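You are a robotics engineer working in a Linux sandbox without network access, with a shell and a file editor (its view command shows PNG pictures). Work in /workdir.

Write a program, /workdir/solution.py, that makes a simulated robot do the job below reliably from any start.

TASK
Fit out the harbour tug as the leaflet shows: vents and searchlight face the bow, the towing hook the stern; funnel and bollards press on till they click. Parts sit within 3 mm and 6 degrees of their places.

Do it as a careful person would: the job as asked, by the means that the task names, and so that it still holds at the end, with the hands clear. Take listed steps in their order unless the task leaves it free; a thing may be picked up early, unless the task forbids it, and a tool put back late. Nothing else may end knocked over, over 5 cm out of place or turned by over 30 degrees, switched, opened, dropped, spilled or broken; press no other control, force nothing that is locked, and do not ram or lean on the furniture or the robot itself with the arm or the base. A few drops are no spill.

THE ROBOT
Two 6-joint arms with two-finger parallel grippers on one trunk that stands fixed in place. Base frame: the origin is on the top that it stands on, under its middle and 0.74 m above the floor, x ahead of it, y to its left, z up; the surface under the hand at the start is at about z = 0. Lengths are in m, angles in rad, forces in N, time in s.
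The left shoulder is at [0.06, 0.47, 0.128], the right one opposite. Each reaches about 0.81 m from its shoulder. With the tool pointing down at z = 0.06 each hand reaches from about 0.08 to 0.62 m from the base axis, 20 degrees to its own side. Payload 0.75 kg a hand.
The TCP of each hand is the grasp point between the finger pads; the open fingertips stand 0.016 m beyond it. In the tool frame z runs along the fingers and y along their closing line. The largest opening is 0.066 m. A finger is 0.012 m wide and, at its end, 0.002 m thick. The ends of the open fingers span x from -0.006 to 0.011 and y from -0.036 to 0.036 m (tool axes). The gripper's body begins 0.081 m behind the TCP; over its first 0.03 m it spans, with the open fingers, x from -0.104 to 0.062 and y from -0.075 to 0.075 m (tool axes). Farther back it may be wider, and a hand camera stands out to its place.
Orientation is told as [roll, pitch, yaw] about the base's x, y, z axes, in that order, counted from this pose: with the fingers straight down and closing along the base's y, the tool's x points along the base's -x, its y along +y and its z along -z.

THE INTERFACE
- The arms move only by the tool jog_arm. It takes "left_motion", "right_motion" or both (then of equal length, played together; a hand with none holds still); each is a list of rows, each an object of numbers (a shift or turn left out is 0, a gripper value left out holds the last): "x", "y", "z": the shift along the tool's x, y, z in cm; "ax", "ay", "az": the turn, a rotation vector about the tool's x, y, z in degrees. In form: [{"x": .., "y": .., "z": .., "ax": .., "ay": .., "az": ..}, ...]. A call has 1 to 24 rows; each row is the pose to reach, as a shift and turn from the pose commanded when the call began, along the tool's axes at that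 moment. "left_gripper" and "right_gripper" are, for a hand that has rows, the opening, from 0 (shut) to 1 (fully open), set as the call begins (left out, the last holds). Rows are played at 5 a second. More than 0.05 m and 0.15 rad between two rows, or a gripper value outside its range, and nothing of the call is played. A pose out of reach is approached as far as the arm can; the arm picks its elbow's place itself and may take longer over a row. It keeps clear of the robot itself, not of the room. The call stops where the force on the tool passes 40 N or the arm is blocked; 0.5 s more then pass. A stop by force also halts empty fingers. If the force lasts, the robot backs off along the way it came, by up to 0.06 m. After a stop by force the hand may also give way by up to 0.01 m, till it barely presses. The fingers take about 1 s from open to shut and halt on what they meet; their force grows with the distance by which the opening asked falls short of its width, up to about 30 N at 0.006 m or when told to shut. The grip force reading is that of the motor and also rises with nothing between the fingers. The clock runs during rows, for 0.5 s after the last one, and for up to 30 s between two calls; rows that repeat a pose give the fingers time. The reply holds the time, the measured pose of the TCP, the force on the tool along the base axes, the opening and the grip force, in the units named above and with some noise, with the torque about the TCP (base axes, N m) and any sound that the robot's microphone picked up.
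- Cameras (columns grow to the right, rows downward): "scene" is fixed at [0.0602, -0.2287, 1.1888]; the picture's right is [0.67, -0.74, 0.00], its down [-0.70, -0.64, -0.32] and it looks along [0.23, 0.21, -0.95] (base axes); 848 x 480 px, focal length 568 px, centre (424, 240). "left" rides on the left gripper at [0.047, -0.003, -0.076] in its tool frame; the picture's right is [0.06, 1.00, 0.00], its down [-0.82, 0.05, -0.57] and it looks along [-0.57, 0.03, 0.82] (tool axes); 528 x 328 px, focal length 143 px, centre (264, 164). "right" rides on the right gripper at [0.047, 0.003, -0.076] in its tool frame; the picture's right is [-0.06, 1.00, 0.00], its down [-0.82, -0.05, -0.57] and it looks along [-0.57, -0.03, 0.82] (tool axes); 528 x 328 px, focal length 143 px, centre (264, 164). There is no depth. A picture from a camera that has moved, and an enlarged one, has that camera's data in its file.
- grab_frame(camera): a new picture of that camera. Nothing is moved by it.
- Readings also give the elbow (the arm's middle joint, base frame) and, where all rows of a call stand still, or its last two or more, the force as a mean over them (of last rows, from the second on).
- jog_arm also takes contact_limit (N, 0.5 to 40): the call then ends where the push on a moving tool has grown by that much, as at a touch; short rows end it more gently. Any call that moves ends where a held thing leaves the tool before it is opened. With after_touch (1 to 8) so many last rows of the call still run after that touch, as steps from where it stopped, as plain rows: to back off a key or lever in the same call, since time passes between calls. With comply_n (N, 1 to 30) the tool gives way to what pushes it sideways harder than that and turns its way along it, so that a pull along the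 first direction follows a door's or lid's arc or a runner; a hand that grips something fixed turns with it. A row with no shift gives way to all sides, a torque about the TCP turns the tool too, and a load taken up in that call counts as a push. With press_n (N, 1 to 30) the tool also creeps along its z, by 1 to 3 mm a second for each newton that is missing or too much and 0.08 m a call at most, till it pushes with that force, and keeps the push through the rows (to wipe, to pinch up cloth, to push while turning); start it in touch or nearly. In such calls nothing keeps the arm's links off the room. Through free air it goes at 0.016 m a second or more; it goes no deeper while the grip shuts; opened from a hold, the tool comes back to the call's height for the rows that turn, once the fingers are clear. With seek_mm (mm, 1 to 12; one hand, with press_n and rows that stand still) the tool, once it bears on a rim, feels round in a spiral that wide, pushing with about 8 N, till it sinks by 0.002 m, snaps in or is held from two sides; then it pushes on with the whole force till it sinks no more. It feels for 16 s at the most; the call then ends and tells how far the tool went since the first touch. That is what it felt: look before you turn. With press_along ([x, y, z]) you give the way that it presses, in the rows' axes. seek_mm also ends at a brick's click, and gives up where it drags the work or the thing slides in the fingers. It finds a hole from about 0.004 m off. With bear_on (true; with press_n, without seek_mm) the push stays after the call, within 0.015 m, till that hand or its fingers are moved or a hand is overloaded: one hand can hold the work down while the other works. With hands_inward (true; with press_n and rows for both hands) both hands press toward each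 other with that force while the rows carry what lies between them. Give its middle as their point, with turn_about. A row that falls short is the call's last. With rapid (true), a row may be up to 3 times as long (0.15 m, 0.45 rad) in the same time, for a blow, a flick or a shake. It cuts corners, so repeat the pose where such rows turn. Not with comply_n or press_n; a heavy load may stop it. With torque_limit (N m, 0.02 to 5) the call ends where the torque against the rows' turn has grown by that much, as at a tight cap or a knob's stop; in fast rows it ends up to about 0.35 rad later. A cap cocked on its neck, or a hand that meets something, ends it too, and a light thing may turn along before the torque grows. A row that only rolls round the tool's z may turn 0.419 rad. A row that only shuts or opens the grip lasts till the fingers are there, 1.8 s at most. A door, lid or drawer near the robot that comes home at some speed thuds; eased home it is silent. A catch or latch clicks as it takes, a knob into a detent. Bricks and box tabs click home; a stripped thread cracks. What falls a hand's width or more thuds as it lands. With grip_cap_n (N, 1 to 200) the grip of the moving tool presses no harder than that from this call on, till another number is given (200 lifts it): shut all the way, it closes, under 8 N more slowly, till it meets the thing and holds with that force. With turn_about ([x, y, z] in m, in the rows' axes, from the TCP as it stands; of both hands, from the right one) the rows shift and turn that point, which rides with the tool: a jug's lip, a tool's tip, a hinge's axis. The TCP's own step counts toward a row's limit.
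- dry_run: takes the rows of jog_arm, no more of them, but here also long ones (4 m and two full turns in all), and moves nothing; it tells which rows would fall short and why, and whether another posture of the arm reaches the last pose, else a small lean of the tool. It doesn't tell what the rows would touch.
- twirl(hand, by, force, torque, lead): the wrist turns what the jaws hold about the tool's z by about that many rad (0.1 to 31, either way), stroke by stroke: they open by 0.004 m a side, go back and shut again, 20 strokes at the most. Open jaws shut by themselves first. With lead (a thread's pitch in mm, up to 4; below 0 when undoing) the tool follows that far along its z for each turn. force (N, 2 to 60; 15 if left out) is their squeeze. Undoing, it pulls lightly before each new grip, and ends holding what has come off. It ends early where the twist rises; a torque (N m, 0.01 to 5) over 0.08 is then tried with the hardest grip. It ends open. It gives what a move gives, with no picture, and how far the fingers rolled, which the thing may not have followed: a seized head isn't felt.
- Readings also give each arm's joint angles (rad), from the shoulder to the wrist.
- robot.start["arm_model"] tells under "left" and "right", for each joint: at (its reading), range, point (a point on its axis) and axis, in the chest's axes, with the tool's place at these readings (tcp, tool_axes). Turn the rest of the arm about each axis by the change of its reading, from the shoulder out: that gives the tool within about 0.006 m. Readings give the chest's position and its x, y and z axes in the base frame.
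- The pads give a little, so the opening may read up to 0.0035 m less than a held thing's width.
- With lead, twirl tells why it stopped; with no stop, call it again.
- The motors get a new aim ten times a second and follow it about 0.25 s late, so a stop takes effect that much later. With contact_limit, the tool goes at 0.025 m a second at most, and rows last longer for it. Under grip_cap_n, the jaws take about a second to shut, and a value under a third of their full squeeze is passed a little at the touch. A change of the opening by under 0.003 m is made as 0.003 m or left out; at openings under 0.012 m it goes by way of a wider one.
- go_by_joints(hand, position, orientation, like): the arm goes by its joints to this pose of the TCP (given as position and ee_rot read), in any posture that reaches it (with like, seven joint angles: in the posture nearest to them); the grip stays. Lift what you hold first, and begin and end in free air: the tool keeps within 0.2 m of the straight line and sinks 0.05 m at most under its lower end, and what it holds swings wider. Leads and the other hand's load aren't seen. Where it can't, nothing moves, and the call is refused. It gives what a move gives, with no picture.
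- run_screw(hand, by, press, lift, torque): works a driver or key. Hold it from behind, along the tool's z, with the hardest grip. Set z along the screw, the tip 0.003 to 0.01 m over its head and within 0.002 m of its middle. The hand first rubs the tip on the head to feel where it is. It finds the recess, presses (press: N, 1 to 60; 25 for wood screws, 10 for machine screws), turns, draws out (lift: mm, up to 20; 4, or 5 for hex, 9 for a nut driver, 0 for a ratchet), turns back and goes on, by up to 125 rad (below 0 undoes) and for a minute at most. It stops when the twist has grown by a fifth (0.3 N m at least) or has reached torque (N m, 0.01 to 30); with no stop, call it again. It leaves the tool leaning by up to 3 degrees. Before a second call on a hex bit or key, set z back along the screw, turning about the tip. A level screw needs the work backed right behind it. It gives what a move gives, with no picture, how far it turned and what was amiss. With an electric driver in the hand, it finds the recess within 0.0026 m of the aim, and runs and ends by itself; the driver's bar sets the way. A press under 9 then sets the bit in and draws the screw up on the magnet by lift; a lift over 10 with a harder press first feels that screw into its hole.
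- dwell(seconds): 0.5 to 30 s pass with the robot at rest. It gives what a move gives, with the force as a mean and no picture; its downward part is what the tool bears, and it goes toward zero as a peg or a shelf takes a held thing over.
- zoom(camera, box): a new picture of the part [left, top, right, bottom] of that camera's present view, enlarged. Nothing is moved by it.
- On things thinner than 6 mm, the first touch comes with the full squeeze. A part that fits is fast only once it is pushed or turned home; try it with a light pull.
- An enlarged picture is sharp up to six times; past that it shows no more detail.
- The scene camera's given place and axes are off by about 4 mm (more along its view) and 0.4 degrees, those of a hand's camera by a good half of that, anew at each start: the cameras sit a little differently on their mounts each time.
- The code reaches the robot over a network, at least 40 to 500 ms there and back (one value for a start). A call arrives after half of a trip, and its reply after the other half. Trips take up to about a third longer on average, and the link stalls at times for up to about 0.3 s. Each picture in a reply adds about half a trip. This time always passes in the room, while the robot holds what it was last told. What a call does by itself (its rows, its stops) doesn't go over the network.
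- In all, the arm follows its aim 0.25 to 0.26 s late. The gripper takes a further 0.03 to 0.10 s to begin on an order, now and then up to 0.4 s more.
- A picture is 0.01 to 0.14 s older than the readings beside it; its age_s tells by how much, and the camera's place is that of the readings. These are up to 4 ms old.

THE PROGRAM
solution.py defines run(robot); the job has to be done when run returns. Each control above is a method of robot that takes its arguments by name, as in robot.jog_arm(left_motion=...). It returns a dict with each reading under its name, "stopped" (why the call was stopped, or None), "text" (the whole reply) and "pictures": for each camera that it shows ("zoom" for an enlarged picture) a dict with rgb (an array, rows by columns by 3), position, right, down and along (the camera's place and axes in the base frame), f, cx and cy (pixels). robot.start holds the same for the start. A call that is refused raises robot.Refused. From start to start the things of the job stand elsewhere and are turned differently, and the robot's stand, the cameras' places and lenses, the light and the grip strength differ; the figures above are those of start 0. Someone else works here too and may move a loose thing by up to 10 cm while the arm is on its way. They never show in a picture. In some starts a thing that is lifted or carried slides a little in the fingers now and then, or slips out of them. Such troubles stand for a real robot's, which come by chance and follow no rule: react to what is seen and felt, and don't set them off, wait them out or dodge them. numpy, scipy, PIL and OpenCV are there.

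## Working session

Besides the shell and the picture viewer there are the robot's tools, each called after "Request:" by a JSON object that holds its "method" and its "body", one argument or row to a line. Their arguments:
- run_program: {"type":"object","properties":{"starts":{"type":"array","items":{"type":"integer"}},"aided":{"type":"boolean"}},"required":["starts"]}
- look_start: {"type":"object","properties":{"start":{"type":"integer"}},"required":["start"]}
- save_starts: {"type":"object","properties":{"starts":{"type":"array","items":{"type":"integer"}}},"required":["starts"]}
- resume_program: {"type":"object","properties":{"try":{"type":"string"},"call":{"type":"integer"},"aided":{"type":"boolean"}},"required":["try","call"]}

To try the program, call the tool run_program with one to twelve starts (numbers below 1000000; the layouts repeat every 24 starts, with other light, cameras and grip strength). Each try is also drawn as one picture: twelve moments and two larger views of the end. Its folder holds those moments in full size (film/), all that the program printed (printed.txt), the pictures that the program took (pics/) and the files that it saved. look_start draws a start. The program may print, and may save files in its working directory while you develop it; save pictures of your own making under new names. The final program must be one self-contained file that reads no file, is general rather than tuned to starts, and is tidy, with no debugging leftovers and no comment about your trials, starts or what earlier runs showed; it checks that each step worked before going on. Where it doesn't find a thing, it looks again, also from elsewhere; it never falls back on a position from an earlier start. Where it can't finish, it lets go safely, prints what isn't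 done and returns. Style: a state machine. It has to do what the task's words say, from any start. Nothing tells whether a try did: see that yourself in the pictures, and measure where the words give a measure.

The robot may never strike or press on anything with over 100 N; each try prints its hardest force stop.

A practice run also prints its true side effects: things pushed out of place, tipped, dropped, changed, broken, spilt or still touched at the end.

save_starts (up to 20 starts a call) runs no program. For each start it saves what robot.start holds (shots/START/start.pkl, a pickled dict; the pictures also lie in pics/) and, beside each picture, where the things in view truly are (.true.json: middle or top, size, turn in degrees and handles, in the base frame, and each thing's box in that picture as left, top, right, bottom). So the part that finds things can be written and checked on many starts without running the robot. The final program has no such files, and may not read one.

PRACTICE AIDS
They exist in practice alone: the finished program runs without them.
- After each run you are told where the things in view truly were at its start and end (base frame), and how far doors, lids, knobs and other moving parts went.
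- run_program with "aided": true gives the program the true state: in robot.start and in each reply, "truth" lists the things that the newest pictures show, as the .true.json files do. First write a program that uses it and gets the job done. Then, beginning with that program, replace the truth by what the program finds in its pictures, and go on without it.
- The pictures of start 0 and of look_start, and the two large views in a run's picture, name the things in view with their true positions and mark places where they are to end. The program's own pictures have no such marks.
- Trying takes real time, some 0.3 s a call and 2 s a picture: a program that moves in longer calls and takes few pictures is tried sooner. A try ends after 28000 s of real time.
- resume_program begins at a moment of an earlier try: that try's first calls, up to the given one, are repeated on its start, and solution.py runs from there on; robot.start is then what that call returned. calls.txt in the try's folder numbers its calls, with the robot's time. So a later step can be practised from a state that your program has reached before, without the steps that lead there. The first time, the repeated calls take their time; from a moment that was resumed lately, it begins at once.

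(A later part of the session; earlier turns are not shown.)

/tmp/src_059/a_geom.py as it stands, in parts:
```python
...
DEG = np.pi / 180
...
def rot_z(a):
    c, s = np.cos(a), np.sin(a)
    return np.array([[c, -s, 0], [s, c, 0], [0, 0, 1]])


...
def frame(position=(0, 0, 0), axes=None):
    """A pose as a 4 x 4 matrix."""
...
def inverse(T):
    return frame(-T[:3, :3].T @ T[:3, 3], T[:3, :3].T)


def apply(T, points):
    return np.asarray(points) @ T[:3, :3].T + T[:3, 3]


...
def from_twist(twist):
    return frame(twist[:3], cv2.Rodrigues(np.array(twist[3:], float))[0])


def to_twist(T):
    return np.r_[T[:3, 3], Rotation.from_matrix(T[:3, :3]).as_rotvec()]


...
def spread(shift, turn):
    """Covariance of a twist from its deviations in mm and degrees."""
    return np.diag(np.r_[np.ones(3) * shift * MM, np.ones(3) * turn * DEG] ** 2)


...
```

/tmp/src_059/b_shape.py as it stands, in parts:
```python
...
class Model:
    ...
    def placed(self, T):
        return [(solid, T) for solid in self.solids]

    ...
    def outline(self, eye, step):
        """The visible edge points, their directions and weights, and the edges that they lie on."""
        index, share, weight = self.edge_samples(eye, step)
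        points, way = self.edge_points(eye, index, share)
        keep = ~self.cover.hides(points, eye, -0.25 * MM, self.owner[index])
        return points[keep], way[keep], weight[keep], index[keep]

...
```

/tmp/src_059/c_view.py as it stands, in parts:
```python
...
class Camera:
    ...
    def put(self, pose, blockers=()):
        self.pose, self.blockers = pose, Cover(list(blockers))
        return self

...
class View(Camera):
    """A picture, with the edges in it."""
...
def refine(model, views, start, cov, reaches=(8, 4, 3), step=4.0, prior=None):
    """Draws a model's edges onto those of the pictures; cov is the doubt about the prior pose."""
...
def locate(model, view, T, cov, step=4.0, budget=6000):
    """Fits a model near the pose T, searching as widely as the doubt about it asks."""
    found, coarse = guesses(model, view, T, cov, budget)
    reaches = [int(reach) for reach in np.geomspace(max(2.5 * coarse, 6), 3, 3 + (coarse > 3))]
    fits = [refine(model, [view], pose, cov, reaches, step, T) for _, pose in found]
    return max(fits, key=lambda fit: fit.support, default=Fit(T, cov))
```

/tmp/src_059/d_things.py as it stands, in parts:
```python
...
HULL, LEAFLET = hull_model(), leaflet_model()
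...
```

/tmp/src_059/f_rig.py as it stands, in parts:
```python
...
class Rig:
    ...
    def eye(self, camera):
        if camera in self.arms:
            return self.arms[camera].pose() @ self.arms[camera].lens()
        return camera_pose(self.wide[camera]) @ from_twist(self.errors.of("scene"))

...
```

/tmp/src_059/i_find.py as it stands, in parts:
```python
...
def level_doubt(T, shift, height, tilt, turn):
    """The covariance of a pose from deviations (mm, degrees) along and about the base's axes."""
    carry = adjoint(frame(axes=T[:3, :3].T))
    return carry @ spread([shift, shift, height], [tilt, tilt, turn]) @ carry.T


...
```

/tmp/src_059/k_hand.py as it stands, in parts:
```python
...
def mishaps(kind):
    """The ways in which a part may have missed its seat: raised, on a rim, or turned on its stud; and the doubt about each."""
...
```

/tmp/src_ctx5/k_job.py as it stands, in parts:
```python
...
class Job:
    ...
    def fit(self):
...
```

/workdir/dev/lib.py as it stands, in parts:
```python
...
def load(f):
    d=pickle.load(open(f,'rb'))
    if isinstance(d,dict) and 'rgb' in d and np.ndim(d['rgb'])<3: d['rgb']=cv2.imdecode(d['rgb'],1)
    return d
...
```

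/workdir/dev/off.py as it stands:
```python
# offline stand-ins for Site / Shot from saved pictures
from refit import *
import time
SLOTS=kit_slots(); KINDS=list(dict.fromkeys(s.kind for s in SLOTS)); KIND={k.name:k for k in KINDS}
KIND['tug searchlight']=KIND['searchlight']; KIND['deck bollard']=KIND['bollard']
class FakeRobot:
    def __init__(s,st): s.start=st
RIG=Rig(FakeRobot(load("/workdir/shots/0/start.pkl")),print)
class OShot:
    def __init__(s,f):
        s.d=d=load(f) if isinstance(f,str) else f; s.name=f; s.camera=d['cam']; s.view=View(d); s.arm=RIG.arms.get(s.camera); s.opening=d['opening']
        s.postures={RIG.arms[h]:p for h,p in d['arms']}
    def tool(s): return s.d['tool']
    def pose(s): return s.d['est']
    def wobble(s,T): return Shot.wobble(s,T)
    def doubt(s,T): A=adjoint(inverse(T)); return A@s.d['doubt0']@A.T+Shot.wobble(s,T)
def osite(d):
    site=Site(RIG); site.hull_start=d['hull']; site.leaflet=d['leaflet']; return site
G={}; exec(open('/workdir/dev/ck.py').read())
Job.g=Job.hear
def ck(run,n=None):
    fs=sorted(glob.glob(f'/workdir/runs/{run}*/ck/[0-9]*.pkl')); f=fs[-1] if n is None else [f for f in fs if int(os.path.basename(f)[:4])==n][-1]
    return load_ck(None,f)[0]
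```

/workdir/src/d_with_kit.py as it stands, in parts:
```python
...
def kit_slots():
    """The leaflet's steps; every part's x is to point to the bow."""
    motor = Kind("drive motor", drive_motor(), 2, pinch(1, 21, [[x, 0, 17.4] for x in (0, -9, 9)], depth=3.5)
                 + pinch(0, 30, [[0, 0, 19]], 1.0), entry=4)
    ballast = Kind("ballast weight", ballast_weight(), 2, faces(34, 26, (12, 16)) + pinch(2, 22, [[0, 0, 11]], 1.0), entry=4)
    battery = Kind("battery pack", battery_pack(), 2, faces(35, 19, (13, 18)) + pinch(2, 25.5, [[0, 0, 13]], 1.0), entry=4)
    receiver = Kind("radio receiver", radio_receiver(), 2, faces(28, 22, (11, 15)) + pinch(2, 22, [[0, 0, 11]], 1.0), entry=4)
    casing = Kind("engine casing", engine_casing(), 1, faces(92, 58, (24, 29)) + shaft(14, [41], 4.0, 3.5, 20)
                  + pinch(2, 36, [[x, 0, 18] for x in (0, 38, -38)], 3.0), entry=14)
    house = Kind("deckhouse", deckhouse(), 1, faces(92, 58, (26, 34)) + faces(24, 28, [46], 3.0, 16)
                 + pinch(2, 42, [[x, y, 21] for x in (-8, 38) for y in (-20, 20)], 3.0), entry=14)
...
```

```bash
cd /workdir && sed -n 40,89p src/d_things.py; sed -n 1,136p src/c_view.py
```

```text
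    y = [0, 12.84, 24.88, 36, 45.79, 54, 60.41, 64.97, 67.89, 69.41, 69.9, 69.9, 69.69, 68.09, 64.74, 59.3, 51.99,
         43.14, 33.12, 23.07, 13.26, 5.18, 0]
    z = DECK + np.interp(stations, [0, 12, 13, 14, 15, 16, 17, 18, 19, 22],
                         [6.94, 7.38, 8.15, 9.52, 11.2, 13.17, 15.29, 17.62, 19.12, 22.03])
    half = np.c_[x, y, z]
    outer = np.r_[half, half[-2:0:-1] * [1, -1, 1]]
    faces, corners = (unit(np.cross(UP, np.roll(outer, -1, 0) - np.roll(outer, k, 0))) for k in (0, 1))
    inner = outer - 3.15 * corners
    lines = [drawn_lines(inner, UP, tone=(0, 0, 1)), drawn_lines(outer, UP, faces, crease=0, tone=[-0.33] * 3)]
    lines += [drawn_lines(oblong(DECK, 93, 59, side * 50.5), UP, tone=(-1, 0, 0.6)) for side in (1, -1)]
    fittings = [pin(6, DECK, 8, x, side * y) for x, y in ((-157, 37), (130, 40)) for side in (1, -1)]
    fittings += [stud(length, width, DECK, 8, x)
                 for x, length, width in ((-167, 22, 6), (-111, 6, 6), (118, 6, 6), (163, 8, 18))]
    plan = outer[:, :2]
    rail = [prism(np.r_[plan[[k - 1, k]], inner[[k, k - 1], :2]], DECK, outer[[k - 1, k, k, k - 1], 2])
            for k in range(len(outer))]
    deck = [prism(clipped(plan + 2 * corners[:, :2], low, high), BAY_FLOOR, DECK) for low, high in (
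        ((-300, -99), (-97, 99)), ((97, -99), (300, 99)), ((-97, 29.5), (97, 99)), ((-97, -99), (97, -29.5)),
        ((-4, -30), (4, 30)))]
    body = Solid([np.c_[plan[::2] * scale, np.full(22, z)] for z, scale in (
        (12, (0.72, 0.45)), (25, (0.85, 0.73)), (45, (0.96, 0.97)), (BAY_FLOOR, (1.0, 1.05)))])
    return Model(fittings, lines, rail + deck + [body, block(296, 96, 0, 8, x=4), block(350, 30, 0, 20, x=4)])


def clipped(outline, low, high):
    """The part of a convex outline that lies within a box."""
    box = np.float32([low, (high[0], low[1]), high, (low[0], high[1])])
    return cv2.intersectConvexConvex(np.float32(outline), box)[1][:, 0].astype(float)


def leaflet_model():
    """The leaflet on its prop, from the middle of its lower edge; x runs away from the reader."""
    lean = frame(axes=rot_y(-60 * DEG))
    return Model([block(299, 423, -1.5, 0, x=149.5, place=lean)], bulk=[block(190, 423, 0, 3, x=98)])


def ballast_weight(length=33.9, width=25.8, height=22, rounding=1):
    return Model([block(length, width, 0, height, "lead", rounding)])


def battery_pack(length=34.4, width=19, height=25.9, rounding=2.5, strap=5.6):
    return Model([block(length, width, 0, height, "blue", rounding),
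                  block(strap, width + 0.6, 0.5, height + 0.4, "white", 0.8)])


def radio_receiver(length=28, width=22, height=22, rounding=1.8, label=18, label_width=6):
    return Model([block(length, width, 0, height, "green", rounding),
                  block(label, label_width, height - 1, height + 0.4, "black")])



# ---------------------------------------------------------------- pictures and fitting


class Camera:
    """The geometry of a picture: the camera's pose, and what blocks its sight, in some frame."""

    def __init__(self, picture, pose=None, blockers=()):
        self.f, self.centre = picture["f"], np.array([picture["cx"], picture["cy"]]) - 0.5
        self.shape = np.array(np.shape(picture["rgb"])[1::-1])
        self.told = camera_pose(picture)
        self.put(self.told if pose is None else pose, blockers)

    def put(self, pose, blockers=()):
        self.pose, self.blockers = pose, Cover(list(blockers))
        return self

    def pixels(self, points):
        """Pixel places of points in the camera's own frame."""
        return self.f * points[..., :2] / np.maximum(points[..., 2:], 1e-3) + self.centre

    def project(self, points):
        return self.pixels(apply(inverse(self.pose), points))

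    def rays(self, pixels):
        flat = (np.asarray(pixels, float) - self.centre) / self.f
        return np.concatenate([flat, np.ones_like(flat[..., :1])], -1) @ self.pose[:3, :3].T

    def on_level(self, pixels, z):
        rays = self.rays(pixels)
        return self.pose[:3, 3] + rays * (z - self.pose[2, 3]) / np.minimum(rays[..., 2:], -1e-3)

    def frames(self, points, border=4):
        """Which of the points lie within the picture."""
        local = apply(inverse(self.pose), points)
        at = self.pixels(local)
        return (local[:, 2] > 0.02) & (at > border).all(1) & (at < self.shape - 1 - border).all(1)

    def sees(self, points, margin=1.0 * MM, border=4):
        seen = self.frames(points, border)
        seen[seen] = ~self.blockers.hides(points[seen], self.pose[:3, 3], margin)
        return seen

    def outline(self, model, T, step, blocked=True):
        """The model's edge points that this view shows, with their places and normals in the picture."""
        local = inverse(self.pose) @ T
        found = model.outline(inverse(local)[:3, 3], step / self.f)
        keep = self.sees(apply(T, found[0])) if blocked else slice(None)
        points, way, weight, index = (part[keep] for part in found)
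        at = self.pixels(apply(local, points))
        along = unit(self.pixels(apply(local, points + 0.1 * MM * way)) - at)
        return Trace(points, at, along[:, ::-1] * [1, -1], weight, model.edges[index, 15:], local)


class View(Camera):
    """A picture, with the edges in it."""

    def __init__(self, picture, pose=None, blockers=()):
        super().__init__(picture, pose, blockers)
        self.rgb, self.fields = np.asarray(picture["rgb"]), {}
        self.image = cv2.GaussianBlur(self.rgb.astype(np.float32), (0, 0), 0.8)
        self.slope = [cv2.Sobel(self.image, cv2.CV_32F, dx, 1 - dx, scale=1 / 8) for dx in (1, 0)]
        self.level = cv2.GaussianBlur(self.image @ np.full(3, 1 / 3, np.float32), (0, 0), 2.5) + 25

    def crossings(self, trace, reach):
        """Offsets and strengths of the picture's edges along the normals of a trace."""
        steps = np.arange(-reach - 1, reach + 2, dtype=np.float32)
        grid = (trace.at[:, None] + steps[:, None] * trace.normal[:, None]).astype(np.float32)
        gx, gy, level = (cv2.remap(layer, grid, None, cv2.INTER_LINEAR, borderMode=cv2.BORDER_REPLICATE)
                         for layer in (*self.slope, self.level))
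        nx, ny = (trace.normal[:, k, None, None].astype(np.float32) for k in (0, 1))
        rise = gx * nx + gy * ny
        toned = np.maximum((rise * trace.tone[:, None]).sum(2), 0)
        across = np.where(trace.tone.any(1)[:, None], toned, np.sqrt((rise ** 2).mean(2)))
        along = np.sqrt(((gx * ny - gy * nx) ** 2).mean(2))
        a, b, c = across[:, :-2], across[:, 1:-1], across[:, 2:]
        offset = steps[1:-1] + np.clip(0.5 * (a - c) / np.minimum(a - 2 * b + c, -1e-6), -0.5, 0.5)
        contrast = np.maximum(b - 1.5 * along[:, 1:-1] - 0.3, 0) / level[:, 1:-1]
        strength = (b >= a) * (b > c) * contrast ** 2 / (contrast ** 2 + 0.02 ** 2)
        best = np.argsort(-strength, 1)[:, :5]
        return np.take_along_axis(offset, best, 1), np.take_along_axis(strength, best, 1)

    def edge_field(self, blur):
        """For eight directions, how well (in per cent) an edge of that direction is met within about blur pixels."""
        if not self.fields:
            gx, gy = self.slope
            thirds = np.full(3, 1 / 3, np.float32)
            c, s = (gx * gx - gy * gy) @ thirds, (2 * gx * gy) @ thirds
            size = np.sqrt(np.hypot(c, s))
            contrast = np.maximum(size - 0.8 * cv2.blur(size, (11, 11)) - 0.3, 0) / self.level
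            strength = 100 * contrast ** 2 / (contrast ** 2 + 0.02 ** 2) / np.maximum(size ** 2, 1e-6)
            turns = np.arange(8, dtype=np.float32) * np.float32(np.pi / 4)
            self.fields[0] = [np.uint8(np.maximum(2 * (c * np.cos(a) + s * np.sin(a)) - size ** 2, 0) * strength + 0.5)
                              for a in turns]
        if blur not in self.fields:
            disc = cv2.getStructuringElement(cv2.MORPH_ELLIPSE, (2 * (blur // 2) + 1,) * 2)
            self.fields[blur] = np.int8([cv2.GaussianBlur(cv2.dilate(layer, disc), (0, 0), 0.3 + blur / 3)
                                         for layer in self.fields[0]])
        return self.fields[blur]

    def look_up(self, layers, which, points):
        """Values of picture layers at points (x, y, z) of the camera's frame; 0 outside the picture."""
        x, y, z = points
        scale = np.float32(self.f) / np.maximum(z, 1e-3)
        column, row = ((flat * scale + np.float32(middle + 0.5)).astype(np.int32) for flat, middle in zip((x, y), self.centre))
        width, height = map(int, self.shape)
        inside = (column >= 0) & (column < width) & (row >= 0) & (row < height)
        return layers.take(np.int32(which) * (width * height) + row * width + column, mode="clip") * inside

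    def edge_scores(self, trace, moves, blur):
        """The support for a trace after each of the moves, which are given in the camera's frame."""
        points = np.float32(np.c_[apply(trace.local, trace.points), np.ones(len(trace.at))].T)
        moved = np.float32(moves[:, :3].swapaxes(0, 1)) @ points
        return self.look_up(self.edge_field(blur), trace.directions(), moved) @ trace.shares() / 100

    def jacobian(self, trace):
        """How the edge points move along their normals with a twist of the thing."""
        P = apply(trace.local, trace.points)
        pull = np.c_[trace.normal, -(trace.normal * P[:, :2]).sum(1) / P[:, 2]] * (self.f / P[:, 2:])
        pull = pull @ trace.local[:3, :3]
        return np.c_[pull, np.cross(trace.points, pull)]


class Trace:
    """Edge points of a model as one view shows them."""

    def __init__(self, points, at, normal, weight, tone, local):
        self.points, self.at, self.normal, self.weight, self.tone, self.local = points, at, normal, weight, tone, local

    def shares(self):
        return np.float32(self.weight / self.weight.sum())

    def directions(self):
        return np.rint(np.arctan2(self.normal[:, 1], self.normal[:, 0]) / (np.pi / 8)).astype(int) % 8
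```

```bash
cd /workdir && cat > dev/x3.py <<'EOF'
# statistics of the bay parts' seating in the dev logs
import re,glob,numpy as np,collections
np.set_printoptions(precision=2,suppress=True,linewidth=200)
T=collections.defaultdict(list); S=collections.defaultdict(list)
for f in sorted(glob.glob('/workdir/runs/0[2-5]*/log.txt')):
    if int(f.split('/')[3][:3])<28 or int(f.split('/')[3][:3]) in (54,55,57,58): continue
    rev=False
    for l in open(f):
        w=l.split()
        if len(w)>1 and w[1] in('review','insert'): rev=w[1]=='review'
        m=re.search(r'TRY (drive motor|ballast weight|battery pack|radio receiver) True \d+ \[(.*?)\] rise (\S+)',l)
        if m: T[m[1]].append((f.split('/')[3],np.r_[[float(x) for x in m[2].split()],float(m[3])]))
        m=re.search(r'seated True (drive motor|ballast weight|battery pack|radio receiver) sup(\S+) .*? \[(.*?)\]',l)
        if m: S[m[1],rev].append((f.split('/')[3],np.r_[[float(x) for x in m[3].split()],float(m[2])]))
for D in (T,S):
  for k in sorted(D):
    a=np.array([x[1] for x in D[k]]); print(k,len(a),'\n mean',a.mean(0),'\n sd',a.std(0),'\n min',a.min(0),'\n max',a.max(0))
print([(r,v[2],v[6]) for r,v in sorted(T['drive motor'],key=lambda x:-x[1][2])[:10]])
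EOF
python3 dev/x3.py
cat > dev/x4.py <<'EOF'
# free fit of the motor in the pictures of a pure run, against the hull seen just before
from off import *
import json
def pic(run,n):
    f=glob.glob(f'/workdir/runs/{run}/pics/{n:03d}_*.png')[0]; d=json.load(open(f[:-3]+'json')); d['rgb']=cv2.imread(f)[...,::-1].copy(); return View(d)
run='060_start2096'; H=frame([.37,.008,0],rot_z(-np.pi/2)); K=KIND['drive motor']; views=[]
for a,b in ((189,190),(269,270)):
    v=pic(run,a); fit=locate(HULL,v,H,spread([8,8,8],[3,3,3])); fit=locate(HULL,v,fit.pose,spread([3,3,3],[1,1,1])); print('hull',fit.support)
    w=pic(run,b); w.put(H@inverse(fit.pose)@v.pose,HULL.placed(H)); views.append(w)
seat=H@SLOTS[0].place
for k,(m,d) in enumerate([(np.eye(4),(0.5,0.3,0.5,2.0)),*mishaps(K)]):
    T=seat@m
    for vs in ([views[0]],[views[1]],views):
        f=refine(K.model,vs,T,level_doubt(T,*d)+spread(.3,.1),(6,4,3),3.0); t=to_twist(inverse(seat)@f.pose)*np.r_[[1e3]*3,[1/DEG]*3]
        print(k,len(vs),round(f.support,2),t.round(1),'axle',((apply(inverse(seat)@f.pose,np.array([0,0,.0173]))-[0,0,.0173])*1e3).round(1))
EOF
cd dev && python3 x4.py
```

```text
ballast weight 136 
 mean [-0.16  0.22 -0.16  0.45  0.53  0.14  0.27] 
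 sd [0.42 0.88 0.82 1.06 0.62 0.38 0.8 ] 
 min [-1.6 -4.1 -4.1 -3.9 -1.6 -1.1 -3.5] 
 max [1.1 3.8 1.3 3.3 2.  1.1 1.8]
battery pack 135 
 mean [-0.33 -0.18 -0.35 -0.19  0.39 -0.01 -0.11] 
 sd [0.42 0.97 0.87 0.7  0.47 0.41 0.87] 
 min [-1.3 -5.6 -4.3 -4.4 -0.7 -1.1 -3.9] 
 max [1.1 4.2 1.5 1.6 2.1 1.1 1.7]
drive motor 135 
 mean [-0.09  0.01  0.3   0.   -0.18 -0.04  0.46] 
 sd [0.41 0.48 0.4  0.31 0.59 0.18 0.42] 
 min [-1.9 -1.3 -0.7 -1.1 -3.9 -0.7 -0.6] 
 max [1.2 1.2 1.2 0.9 1.5 0.4 1.6]
radio receiver 137 
 mean [-0.16 -0.3  -0.6  -0.87 -0.11  0.04 -0.11] 
 sd [0.41 0.86 0.85 1.96 0.48 0.2  0.82] 
 min [-1.3 -2.7 -2.7 -4.6 -1.2 -0.5 -1.9] 
 max [0.9 2.4 1.4 3.4 1.3 0.7 1.8]
('ballast weight', False) 136 
 mean [ 0.03 -0.02 -0.78  0.22  0.22  0.01  0.85] 
 sd [0.24 0.42 0.46 0.49 0.25 0.24 0.04] 
 min [-0.6  -1.6  -1.9  -2.5  -0.8  -0.5   0.75] 
 max [0.6  0.8  0.5  1.3  1.3  0.9  0.93]
('ballast weight', True) 135 
 mean [-0.22  0.25  0.33 -0.02  0.37  0.08  0.83] 
 sd [0.29 0.33 0.32 0.44 0.75 0.44 0.06] 
 min [-0.9  -1.1  -0.6  -1.5  -2.1  -0.8   0.56] 
 max [0.8  0.9  1.5  0.8  1.9  3.7  0.91]
('battery pack', False) 135 
 mean [-0.1  -0.14  0.17  0.09  0.02  0.09  0.8 ] 
 sd [0.28 0.36 0.41 0.23 0.17 0.36 0.04] 
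 min [-0.7  -1.1  -1.6  -0.6  -1.   -0.8   0.71] 
 max [0.5  0.5  1.1  0.8  0.3  1.1  0.92]
('battery pack', True) 135 
 mean [-0.33 -0.27  0.05 -0.13 -0.15  0.21  0.74] 
 sd [0.38 0.4  0.34 0.26 0.29 0.49 0.06] 
 min [-1.3  -1.2  -0.5  -0.6  -0.9  -1.3   0.59] 
 max [0.7  0.4  1.   0.8  0.5  1.7  0.88]
('drive motor', False) 138 
 mean [-0.13  0.12  0.64 -0.13 -0.14 -0.06  0.81] 
 sd [0.3  0.25 0.25 0.31 0.5  0.21 0.05] 
 min [-0.8  -0.4  -0.5  -0.9  -1.8  -0.9   0.64] 
 max [0.8  0.8  1.1  0.9  0.9  0.5  0.89]
('drive motor', True) 135 
 mean [-0.12  0.21  0.53 -0.27 -0.31 -0.09  0.77] 
 sd [0.36 0.39 0.25 0.27 0.51 0.17 0.05] 
 min [-1.2  -1.1  -0.3  -1.2  -1.2  -0.7   0.66] 
 max [0.9  1.1  1.5  0.5  1.1  0.4  0.85]
('radio receiver', False) 136 
 mean [-0.14 -0.08 -0.08  0.15  0.04 -0.    0.88] 
 sd [0.25 0.62 0.25 0.6  0.1  0.19 0.03] 
 min [-0.7  -1.2  -0.7  -1.6  -0.2  -0.6   0.75] 
 max [0.6  1.   0.5  1.4  0.2  0.8  0.94]
('radio receiver', True) 136 
 mean [ 0.1  -0.16 -0.36  0.09 -0.18 -0.01  0.78] 
 sd [0.36 0.48 0.29 0.43 0.25 0.42 0.06] 
 min [-1.4  -1.3  -0.9  -0.8  -0.7  -0.9   0.63] 
 max [1.1  1.1  0.7  1.3  0.6  1.2  0.89]
[('035_start2026', np.float64(1.2), np.float64(1.5)), ('051_start3205', np.float64(1.0), np.float64(1.2)), ('056_start3249', np.float64(1.0), np.float64(1.1)), ('028_start48', np.float64(0.9), np.float64(1.0)), ('028_start50', np.float64(0.9), np.float64(0.9)), ('034_start1043', np.float64(0.9), np.float64(1.0)), ('035_start2018', np.float64(0.9), np.float64(1.0)), ('051_start3047', np.float64(0.9), np.float64(0.9)), ('052_start2021', np.float64(0.9), np.float64(1.1)), ('056_start3250', np.float64(0.9), np.float64(1.0))]Traceback (most recent call last):
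  File "/workdir/dev/x4.py", line 2, in <module>
    from off import *
  File "/workdir/dev/off.py", line 2, in <module>
    from refit import *
  File "/workdir/dev/refit.py", line 4, in <module>
    exec(open('dev/kinds0.py').read())
         ~~~~^^^^^^^^^^^^^^^^^
FileNotFoundError: [Errno 2] No such file or directory: 'dev/kinds0.py'
```

```bash
cd /workdir && python3 dev/x4.py; grep -n "def follow" -B2 -A48 src/e_arm.py; grep -n "def slide" -A12 src/e_arm.py
```

```text
hull 0.6974505846423656
hull 0.795763095680906
0 1 0.77 [ 0.2  0.2  1.8  0.5  0.3 -0.3] axle [0.3 0.1 1.8]
0 1 0.68 [ 0.6  0.1  1.8  0.5 -0.4 -0.4] axle [ 0.5 -0.1  1.8]
0 2 0.7 [ 0.2  0.2  2.   0.7  0.1 -0.4] axle [ 0.3 -0.   2. ]
1 1 0.79 [ 0.2  0.2  2.7  0.5  0.6 -0.4] axle [0.4 0.  2.7]
1 1 0.7 [ 0.1  0.2  2.5  1.  -0.5 -0.4] axle [-0.  -0.1  2.5]
1 2 0.7 [ 0.2  0.2  2.   0.9  0.1 -0.4] axle [ 0.3 -0.   2. ]
2 1 0.78 [ 0.8  0.2  2.6  0.6 -1.  -0.4] axle [0.5 0.  2.6]
2 1 0.69 [ 0.3  0.2  2.4  0.9 -0.8 -0.4] axle [ 0.1 -0.1  2.4]
2 2 0.71 [ 0.7  0.2  1.9  0.7 -1.1 -0.4] axle [ 0.4 -0.   1.9]
3 1 0.59 [ 0.2  0.6  2.6  5.6  0.5 -0.1] axle [ 0.3 -1.1  2.5]
3 1 0.45 [ 0.1  2.4  2.6 11.5 -0.2 -3.1] axle [-0.1 -1.1  2.3]
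3 2 0.48 [ 0.2  2.7  2.5 13.1  0.3 -0.1] axle [ 0.3 -1.3  2. ]
4 1 0.7 [-1.2  0.2  2.1  0.6  3.5 -0.3] axle [-0.2  0.1  2.1]
4 1 0.69 [-0.1  0.2  2.5  1.  -0.1 -0.4] axle [-0.1 -0.1  2.5]
4 2 0.64 [-0.2  0.2  2.2  0.8  1.3 -0.3] axle [ 0.1 -0.   2.2]
5 1 0.61 [  0.1  -1.6   2.1 -11.    0.5  -1. ] axle [0.3 1.7 1.8]
5 1 0.46 [ 0.4 -1.8  2.1 -9.1 -0.2  0.1] axle [0.4 1.  1.9]
5 2 0.47 [  0.2  -1.8   2.2 -11.8   0.4  -0.2] axle [0.3 1.7 1.8]
194-        return None
195-
196:    def follow(self, path, pace=0.04, push=None, opening=None, rest=0, **options):
197-        """Goes along true joint angles at pace m a row; push is a force to bear on something with at the end."""
198-        if self.adrift:
199-            raise Trouble("the arm was stopped")
200-        here, path = self.told_joints(), np.atleast_2d(path)
201-        path = np.r_[[here], path - self.rig.errors.of_joints(self, path)]
202-        sense = np.clip(np.diff(path, axis=0) / 0.0015, -1, 1)
203-        for k in range(1, len(sense)):
204-            sense[k] = np.where(np.abs(sense[k]) < 1, np.clip(sense[k - 1] + 2 * sense[k], -1, 1), sense[k])
205-        self.forget_stray(STRAY_KEPT ** (1 + len(sense) / 6))
206-        aims = path[1:] + (self.lead_terms(path[1:], sense) * self.habits[:24].reshape(6, 4)).sum(-1)
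207-        if push is not None:
208-            aims[-1] += self.chain.jacobian(path[-1])[:3].T @ push / JOINT_STIFFNESS
209-        aims = np.r_[[self.motors.solve(shifted(self.aim, self.habits[24:]))[0]], aims]
210-        fine = np.concatenate([np.linspace(a, b, int(np.abs(b - a).max() / 0.02) + 2)[1:] for a, b in zip(aims, aims[1:])])
211-        fine = np.r_[aims[:1], fine]
212-        poses = self.motors.pose(fine)
213-        turn = Rotation.from_matrix(np.swapaxes(poses[:-1, :3, :3], 1, 2) @ poses[1:, :3, :3]).magnitude()
214-        shift = np.linalg.norm(np.diff(poses[:, :3, 3], axis=0), axis=1)
215-        length = np.r_[0, np.cumsum(np.maximum(shift / pace, turn / min(0.14, 8 * pace)) + 1e-9)]
216-        marks = np.linspace(0, length[-1], int(np.ceil(length[-1])) + 1)[1:]
217-        rows = self.motors.pose(np.array([np.interp(marks, length, joint) for joint in fine.T]).T)
218-        rows[:, :3, 3] -= self.habits[24:]
219-        stopped = self.play(list(rows) + [rows[-1]] * rest, opening, **options)
220-        if not self.adrift and push is None and not options:
221-            turned, least = (self.told_joints() - here, 0.0015) if len(path) < 6 else (path[-1] - path[-4], 0.015)
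222-            stuck = (np.abs(turned) <= least) & (np.abs(path[-1] - here) > 0.002) & (len(path) < 6)
223-            self.learn_habits(np.where(stuck, np.sign(path[-1] - here), np.sign(turned) * (np.abs(turned) > least)), stuck)
224-        return stopped
225-
226-    def straight(self, start, end):
227-        """Joint angles along a straight line between two tool poses, or None where it leaves the reach."""
228-        shift, turn = gap(start, end)
229-        shares = np.linspace(0, 1, int(max(shift / 0.012, turn / 0.08)) + 2)[1:]
230-        path, slack = self.chain.solve(np.array([blend(start, end, share) for share in shares]))
231-        jumps = np.abs(np.diff(np.r_[[self.chain.solve(start)[0]], path], axis=0)).max()
232-        return path if slack.min() > -0.03 and jumps < 0.6 else None
233-
234-    def slide(self, target, pace=0.02, **options):
235-        """Takes the tool straight to a pose."""
236-        path = self.straight(self.pose(), target)
237-        if path is None:
238-            raise Trouble("the way leaves the arm's reach")
239-        return self.follow(path, pace, **options)
240-
241-    def set_fingers(self, opening, force=200):
242-        for _ in range(3):
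243-            if not self.play([self.aim] * (3 + int(abs(opening - self.opening()) / 0.012)), opening, grip_cap_n=force):
244-                break
234:    def slide(self, target, pace=0.02, **options):
235-        """Takes the tool straight to a pose."""
236-        path = self.straight(self.pose(), target)
237-        if path is None:
238-            raise Trouble("the way leaves the arm's reach")
239-        return self.follow(path, pace, **options)
240-
241-    def set_fingers(self, opening, force=200):
242-        for _ in range(3):
243-            if not self.play([self.aim] * (3 + int(abs(opening - self.opening()) / 0.012)), opening, grip_cap_n=force):
244-                break
```

```bash
cd /workdir && cat > dev/x5.py <<'EOF'
src=open('/workdir/dev/x4.py').read().split('for k,(m,d)')[0]; exec(src)
A=frame([0,0,.0173]); ims=[]
for roll in range(-14,15,2):
    T=seat@frame([.0003,0,.002])@A@from_twist(np.r_[0,0,0,roll*DEG,0,0])@inverse(A); out=[]
    for v in views:
        f=refine(K.model,[v],T,spread([.5,.5,.5],[.05,1,1]),(4,3,3),2.0); out.append((round(f.support,3),round(f.support*f.count)))
        if roll in(-10,0,10):
            im=cv2.resize(np.uint8(255*(v.rgb[...,::-1]/255.)**.55),None,fx=2,fy=2,interpolation=cv2.INTER_CUBIC); tr=v.outline(K.model,f.pose,5.0)
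            for p in tr.at: cv2.circle(im,tuple(int(round(x)) for x in 2*p+.5),1,(0,255,0),-1)
            c=(2*tr.at.mean(0)).astype(int); im=cv2.getRectSubPix(im,(480,480),tuple(map(float,c))); cv2.putText(im,str(roll),(5,20),0,.7,(0,255,255),2); ims.append(im)
    print(roll,out)
cv2.imwrite('t1.png',np.vstack([np.hstack(ims[0::2]),np.hstack(ims[1::2])]))
EOF
python3 dev/x5.py
```

```text
hull 0.6974505846423656
hull 0.795763095680906
-14 [(np.float64(0.622), 395), (np.float64(0.629), 435)]
-12 [(np.float64(0.658), 370), (np.float64(0.603), 418)]
-10 [(np.float64(0.707), 394), (np.float64(0.66), 418)]
-8 [(np.float64(0.779), 435), (np.float64(0.71), 444)]
-6 [(np.float64(0.78), 439), (np.float64(0.71), 442)]
-4 [(np.float64(0.766), 430), (np.float64(0.687), 428)]
-2 [(np.float64(0.75), 411), (np.float64(0.623), 393)]
0 [(np.float64(0.795), 435), (np.float64(0.683), 431)]
2 [(np.float64(0.737), 415), (np.float64(0.694), 439)]
4 [(np.float64(0.692), 387), (np.float64(0.712), 450)]
6 [(np.float64(0.69), 387), (np.float64(0.72), 454)]
8 [(np.float64(0.8), 449), (np.float64(0.724), 457)]
10 [(np.float64(0.765), 428), (np.float64(0.778), 479)]
12 [(np.float64(0.803), 511), (np.float64(0.782), 483)]
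14 [(np.float64(0.658), 419), (np.float64(0.68), 422)]
```

View /workdir/t1.png

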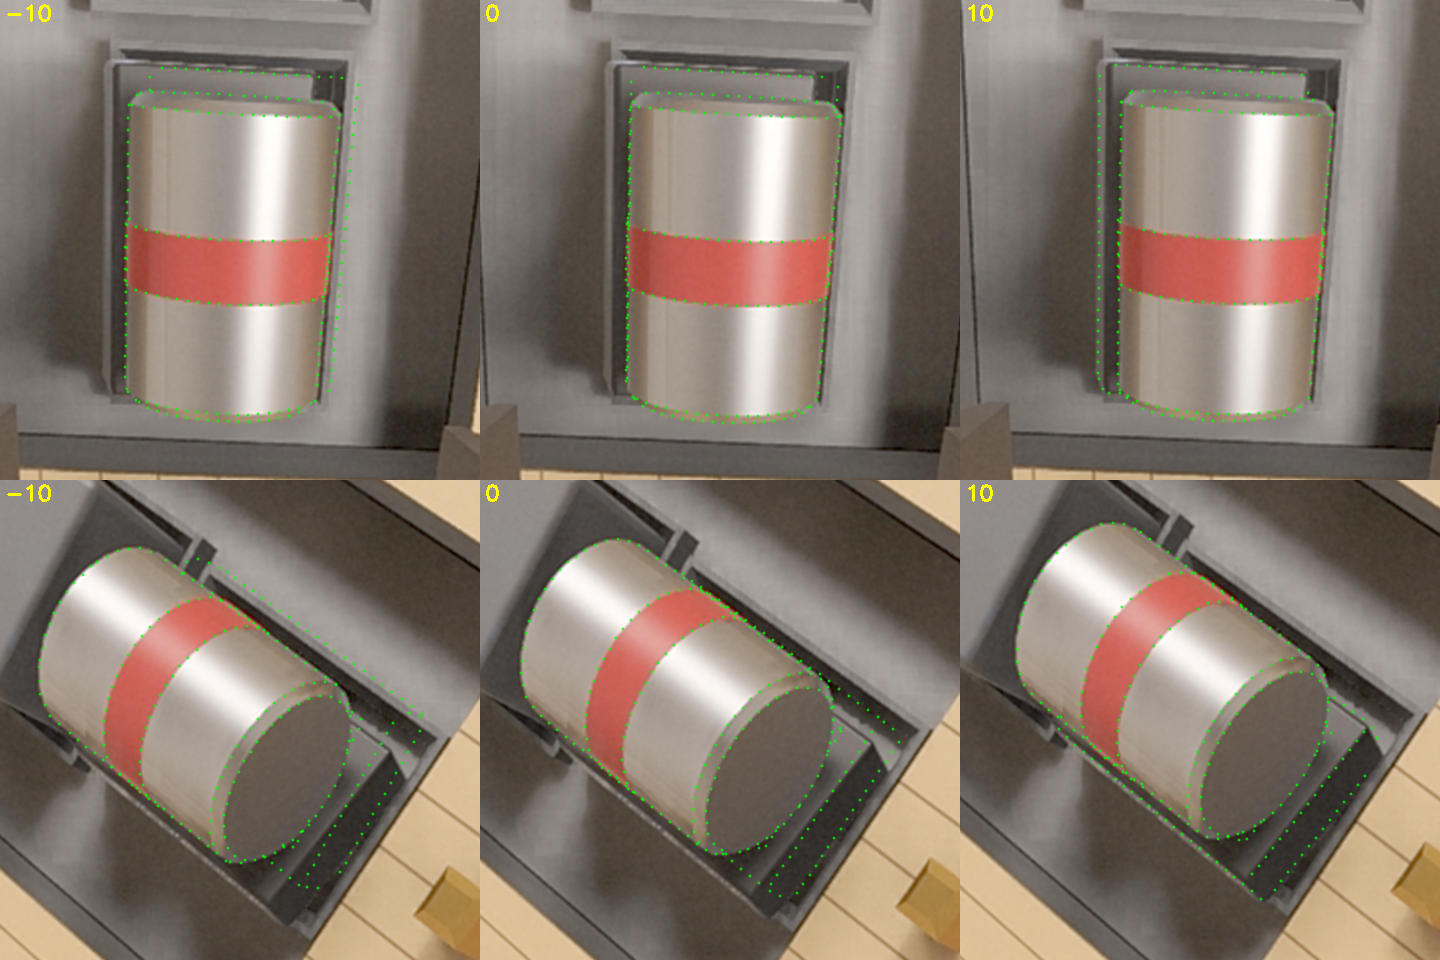

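```bash
cd /workdir && grep -c "TRY drive motor False" runs/0[2-5]*/log.txt | grep -v ":0"; sed -n 1,96p src/d_with_kit.py; cat > /tmp/v.py <<'EOF'
import cv2,glob,numpy as np,os
ims=[]
def L(run,n):
    im=cv2.imread(glob.glob(f'runs/{run}/pics/{n:03d}_*.png')[0]); im=np.uint8(255*(im/255.)**.6); cv2.putText(im,f'{run[-4:]} {n}',(3,14),0,.5,(0,255,255),1); return im
ims=[L('060_start2096',n) for n in (167,180,185)]
cv2.imwrite('t1.png',np.hstack(ims))
EOF
python3 /tmp/v.py
```

```text
runs/024_start4/log.txt:1
runs/025_start29/log.txt:11
runs/025_start32/log.txt:18
runs/026_start12/log.txt:14
runs/026_start16/log.txt:1
runs/027_start36/log.txt:13
runs/027_start44/log.txt:2
runs/027_start54/log.txt:1
runs/029_start60/log.txt:18
runs/031_start1020/log.txt:12
runs/035_start2024/log.txt:2
runs/048_start2053/log.txt:1
runs/048_start3061/log.txt:1
runs/049_start3037/log.txt:1
runs/049_start3085/log.txt:1
runs/050_start3057/log.txt:1
runs/051_start3012/log.txt:1
runs/051_start3036/log.txt:9
runs/052_start3226/log.txt:1
runs/056_start3247/log.txt:1
runs/056_start3252/log.txt:13
runs/056_start3253/log.txt:1
runs/056_start3256/log.txt:1
runs/057_start3272/log.txt:1
runs/057_start3276/log.txt:3
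runs/057_start3279/log.txt:1
runs/058_start3299/log.txt:1

# ---------------------------------------------------------------- the parts' kinds and places

# Each colour as the logarithms of red and of blue over green and of its brightness, all against the table's grey.
COLOURS = {"black": (0.03, -0.02, -1.15), "blue": (-0.4, 0.47, -0.36), "brass": (0.3, -0.7, -0.55),
           "brown": (0.45, -0.3, -0.7), "cream": (0.02, -0.11, 0.36), "fir": (-0.39, -0.31, -0.88),
           "green": (-0.5, -0.56, -0.58), "lead": (0.0, 0.02, -0.4), "lens": (0.05, -0.16, 0.08),
           "maroon": (0.6, -0.1, -1.2), "ochre": (0.26, -0.51, -0.12), "pale": (0.01, -0.01, 0.16),
           "pine": (0.19, -0.35, -0.02), "red": (1.05, -0.08, -0.68), "rope": (0.1, -0.21, 0.02),
           "rust": (0.7, -0.44, -0.7), "steel": (0.03, -0.03, -0.29), "white": (0.01, -0.03, 0.33),
           "wood": (0.32, -0.38, -0.22), "yellow": (0.14, -1.05, -0.04)}
ROUND = 24
FINGERTIP, PAD_MIDDLE = 16.3, 3.4
# The cost of a pinch that is good enough to fetch a part out of a corner, but not to fit it.
MAKESHIFT = 5.0
# The most that a grasp costs in which the hand's camera can't see a part's foot, and that camera's line of sight.
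END_ON, LENS_TO_PADS = 3.0, unit([-0.44, 0.0, 0.9])


def pinch(axis, width, places, cost=0.0, depth=4.0, leeway=45):
    """Places where the fingers can close along an axis, to within leeway degrees, reaching past each by depth."""
    axis = np.eye(3)[axis] if np.isscalar(axis) else axis
    return [(np.array(place, float), axis, width, cost, depth, leeway) for place in places]


def faces(length, width, heights, cost=0.0, x=0.0):
    """Pinches on the four sides of a block, at their middles and towards their ends."""
    pinches = []
    for axis, across, along in ((1, width, length), (0, length, width)):
        steps = [0.0] if along < 30 else np.linspace(7 - along / 2, along / 2 - 7, 3 if along < 60 else 5)
        for step in steps if across < 60 else ():
            pinches += pinch(axis, across, [[x + step * axis, step * (1 - axis), z] for z in heights], cost + abs(step) / 20)
    return pinches


def shaft(diameter, heights, cost=0.0, depth=4.0, x=0.0):
    """Pinches all round an upright cylinder."""
    return [one for a in np.arange(ROUND // 2) * 2 * np.pi / ROUND
            for one in pinch(rot_z(a)[:, 0], diameter, [[x, 0, z] for z in heights], cost, depth)]


class Kind:
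    """One kind of part: turns counts its equal turns about z, and it sinks by entry (mm) into its seat.

    Its top hides its foot from a camera that looks along it to within end_on degrees."""

    def __init__(self, name, model, turns, pinches, entry=8.0, clicks=False, end_on=14):
        self.name, self.model, self.turns, self.entry, self.clicks = name, model, turns, entry * MM, clicks
        self.equals = frames(np.zeros(3), spin(2, np.arange(turns) * 2 * np.pi / turns))
        self.facings = frames(np.zeros(3), spin(2, np.arange(max(4 // turns, 1)) * np.pi / 2))
        grasps, widths, costs, leeways = [], [], [], []
        for place, axis, width, cost, depth, leeway in pinches:
            for side in (axis, -axis):
                ahead = -UP if abs(side[2]) < 0.5 else np.eye(3)[0]
                axes = np.c_[np.cross(side, ahead), side, ahead] @ spin(1, np.arange(48) * np.pi / 24)
                grasps.append(frames((place - axes @ [PAD_MIDDLE, 0, FINGERTIP - depth]) * MM, axes))
                widths.append(np.full(48, width * MM))
                costs.append(np.full(48, cost))
                leeways.append(np.full(48, leeway * DEG))
        self.grasps, self.widths, self.costs, self.leeways = map(np.concatenate, (grasps, widths, costs, leeways))
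        self.costs += min(end_on / 8, END_ON) * (np.abs(self.grasps[:, 2, :3] @ LENS_TO_PADS) > np.cos(end_on * DEG))
        self.slender = model.size[2] > 2.5 * model.size[:2].max()
        self.crown = model.points[np.linalg.norm(model.points[:, :2], axis=1) < 3.5 * MM, 2].max() * UP
        self.families = self.find_families()
        self.rests = self.find_rests()
        self.usual = [rest for rest in self.rests if abs(rest[2, 2] - (not clicks)) < 0.1][:1]

    def find_families(self):
        """Numbers the grasps so that those which differ by an equal turn have the same number."""
        keys = [(grasps[:, :3] * [1, 1, 1, 50]).reshape(-1, 12) for grasps in (self.grasps, self.equals[-1] @ self.grasps)]
        distance, after = cKDTree(keys[0]).query(keys[1])
        families = np.arange(len(self.grasps))
        after = np.where(distance < 1e-3, after, families)
        for _ in range(self.turns):
            families = np.minimum(families, families[after])
        return families

    def find_rests(self):
        """The poses in which the part can lie on a level, with its middle over the origin, the steadiest first."""
        points = np.concatenate([s.corners + s.radius * np.sign(s.corners - s.corners.mean(0)) for s in self.model.solids])
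        points = points - self.model.points.mean(0)
        ups = -ConvexHull(points).equations[:, :3]
        found = []
        for up in ups[np.unique(ups.round(3), axis=0, return_index=True)[1]]:
            R = Rotation.align_vectors([UP], [up])[0].as_matrix()
            laid = points @ R.T
            foot = cv2.convexHull(np.float32(laid[laid[:, 2] < laid[:, 2].min() + 0.05 * MM, :2] / MM))
            found.append((cv2.pointPolygonTest(foot, (0, 0), True) * MM / -laid[:, 2].min(), R))
        rests = []
        for steadiness, R in sorted(found, key=lambda entry: -entry[0]):
            if steadiness > 0.08 and all((self.equals[:, :3, :3] @ R[2] @ rest[2, :3]).max() < 0.95 for rest in rests):
                lowest = min((s.corners @ R[2]).min() - s.radius for s in self.model.solids)
                rests.append(frame([*-(R @ self.model.centre)[:2], -lowest], R))
        return rests
```

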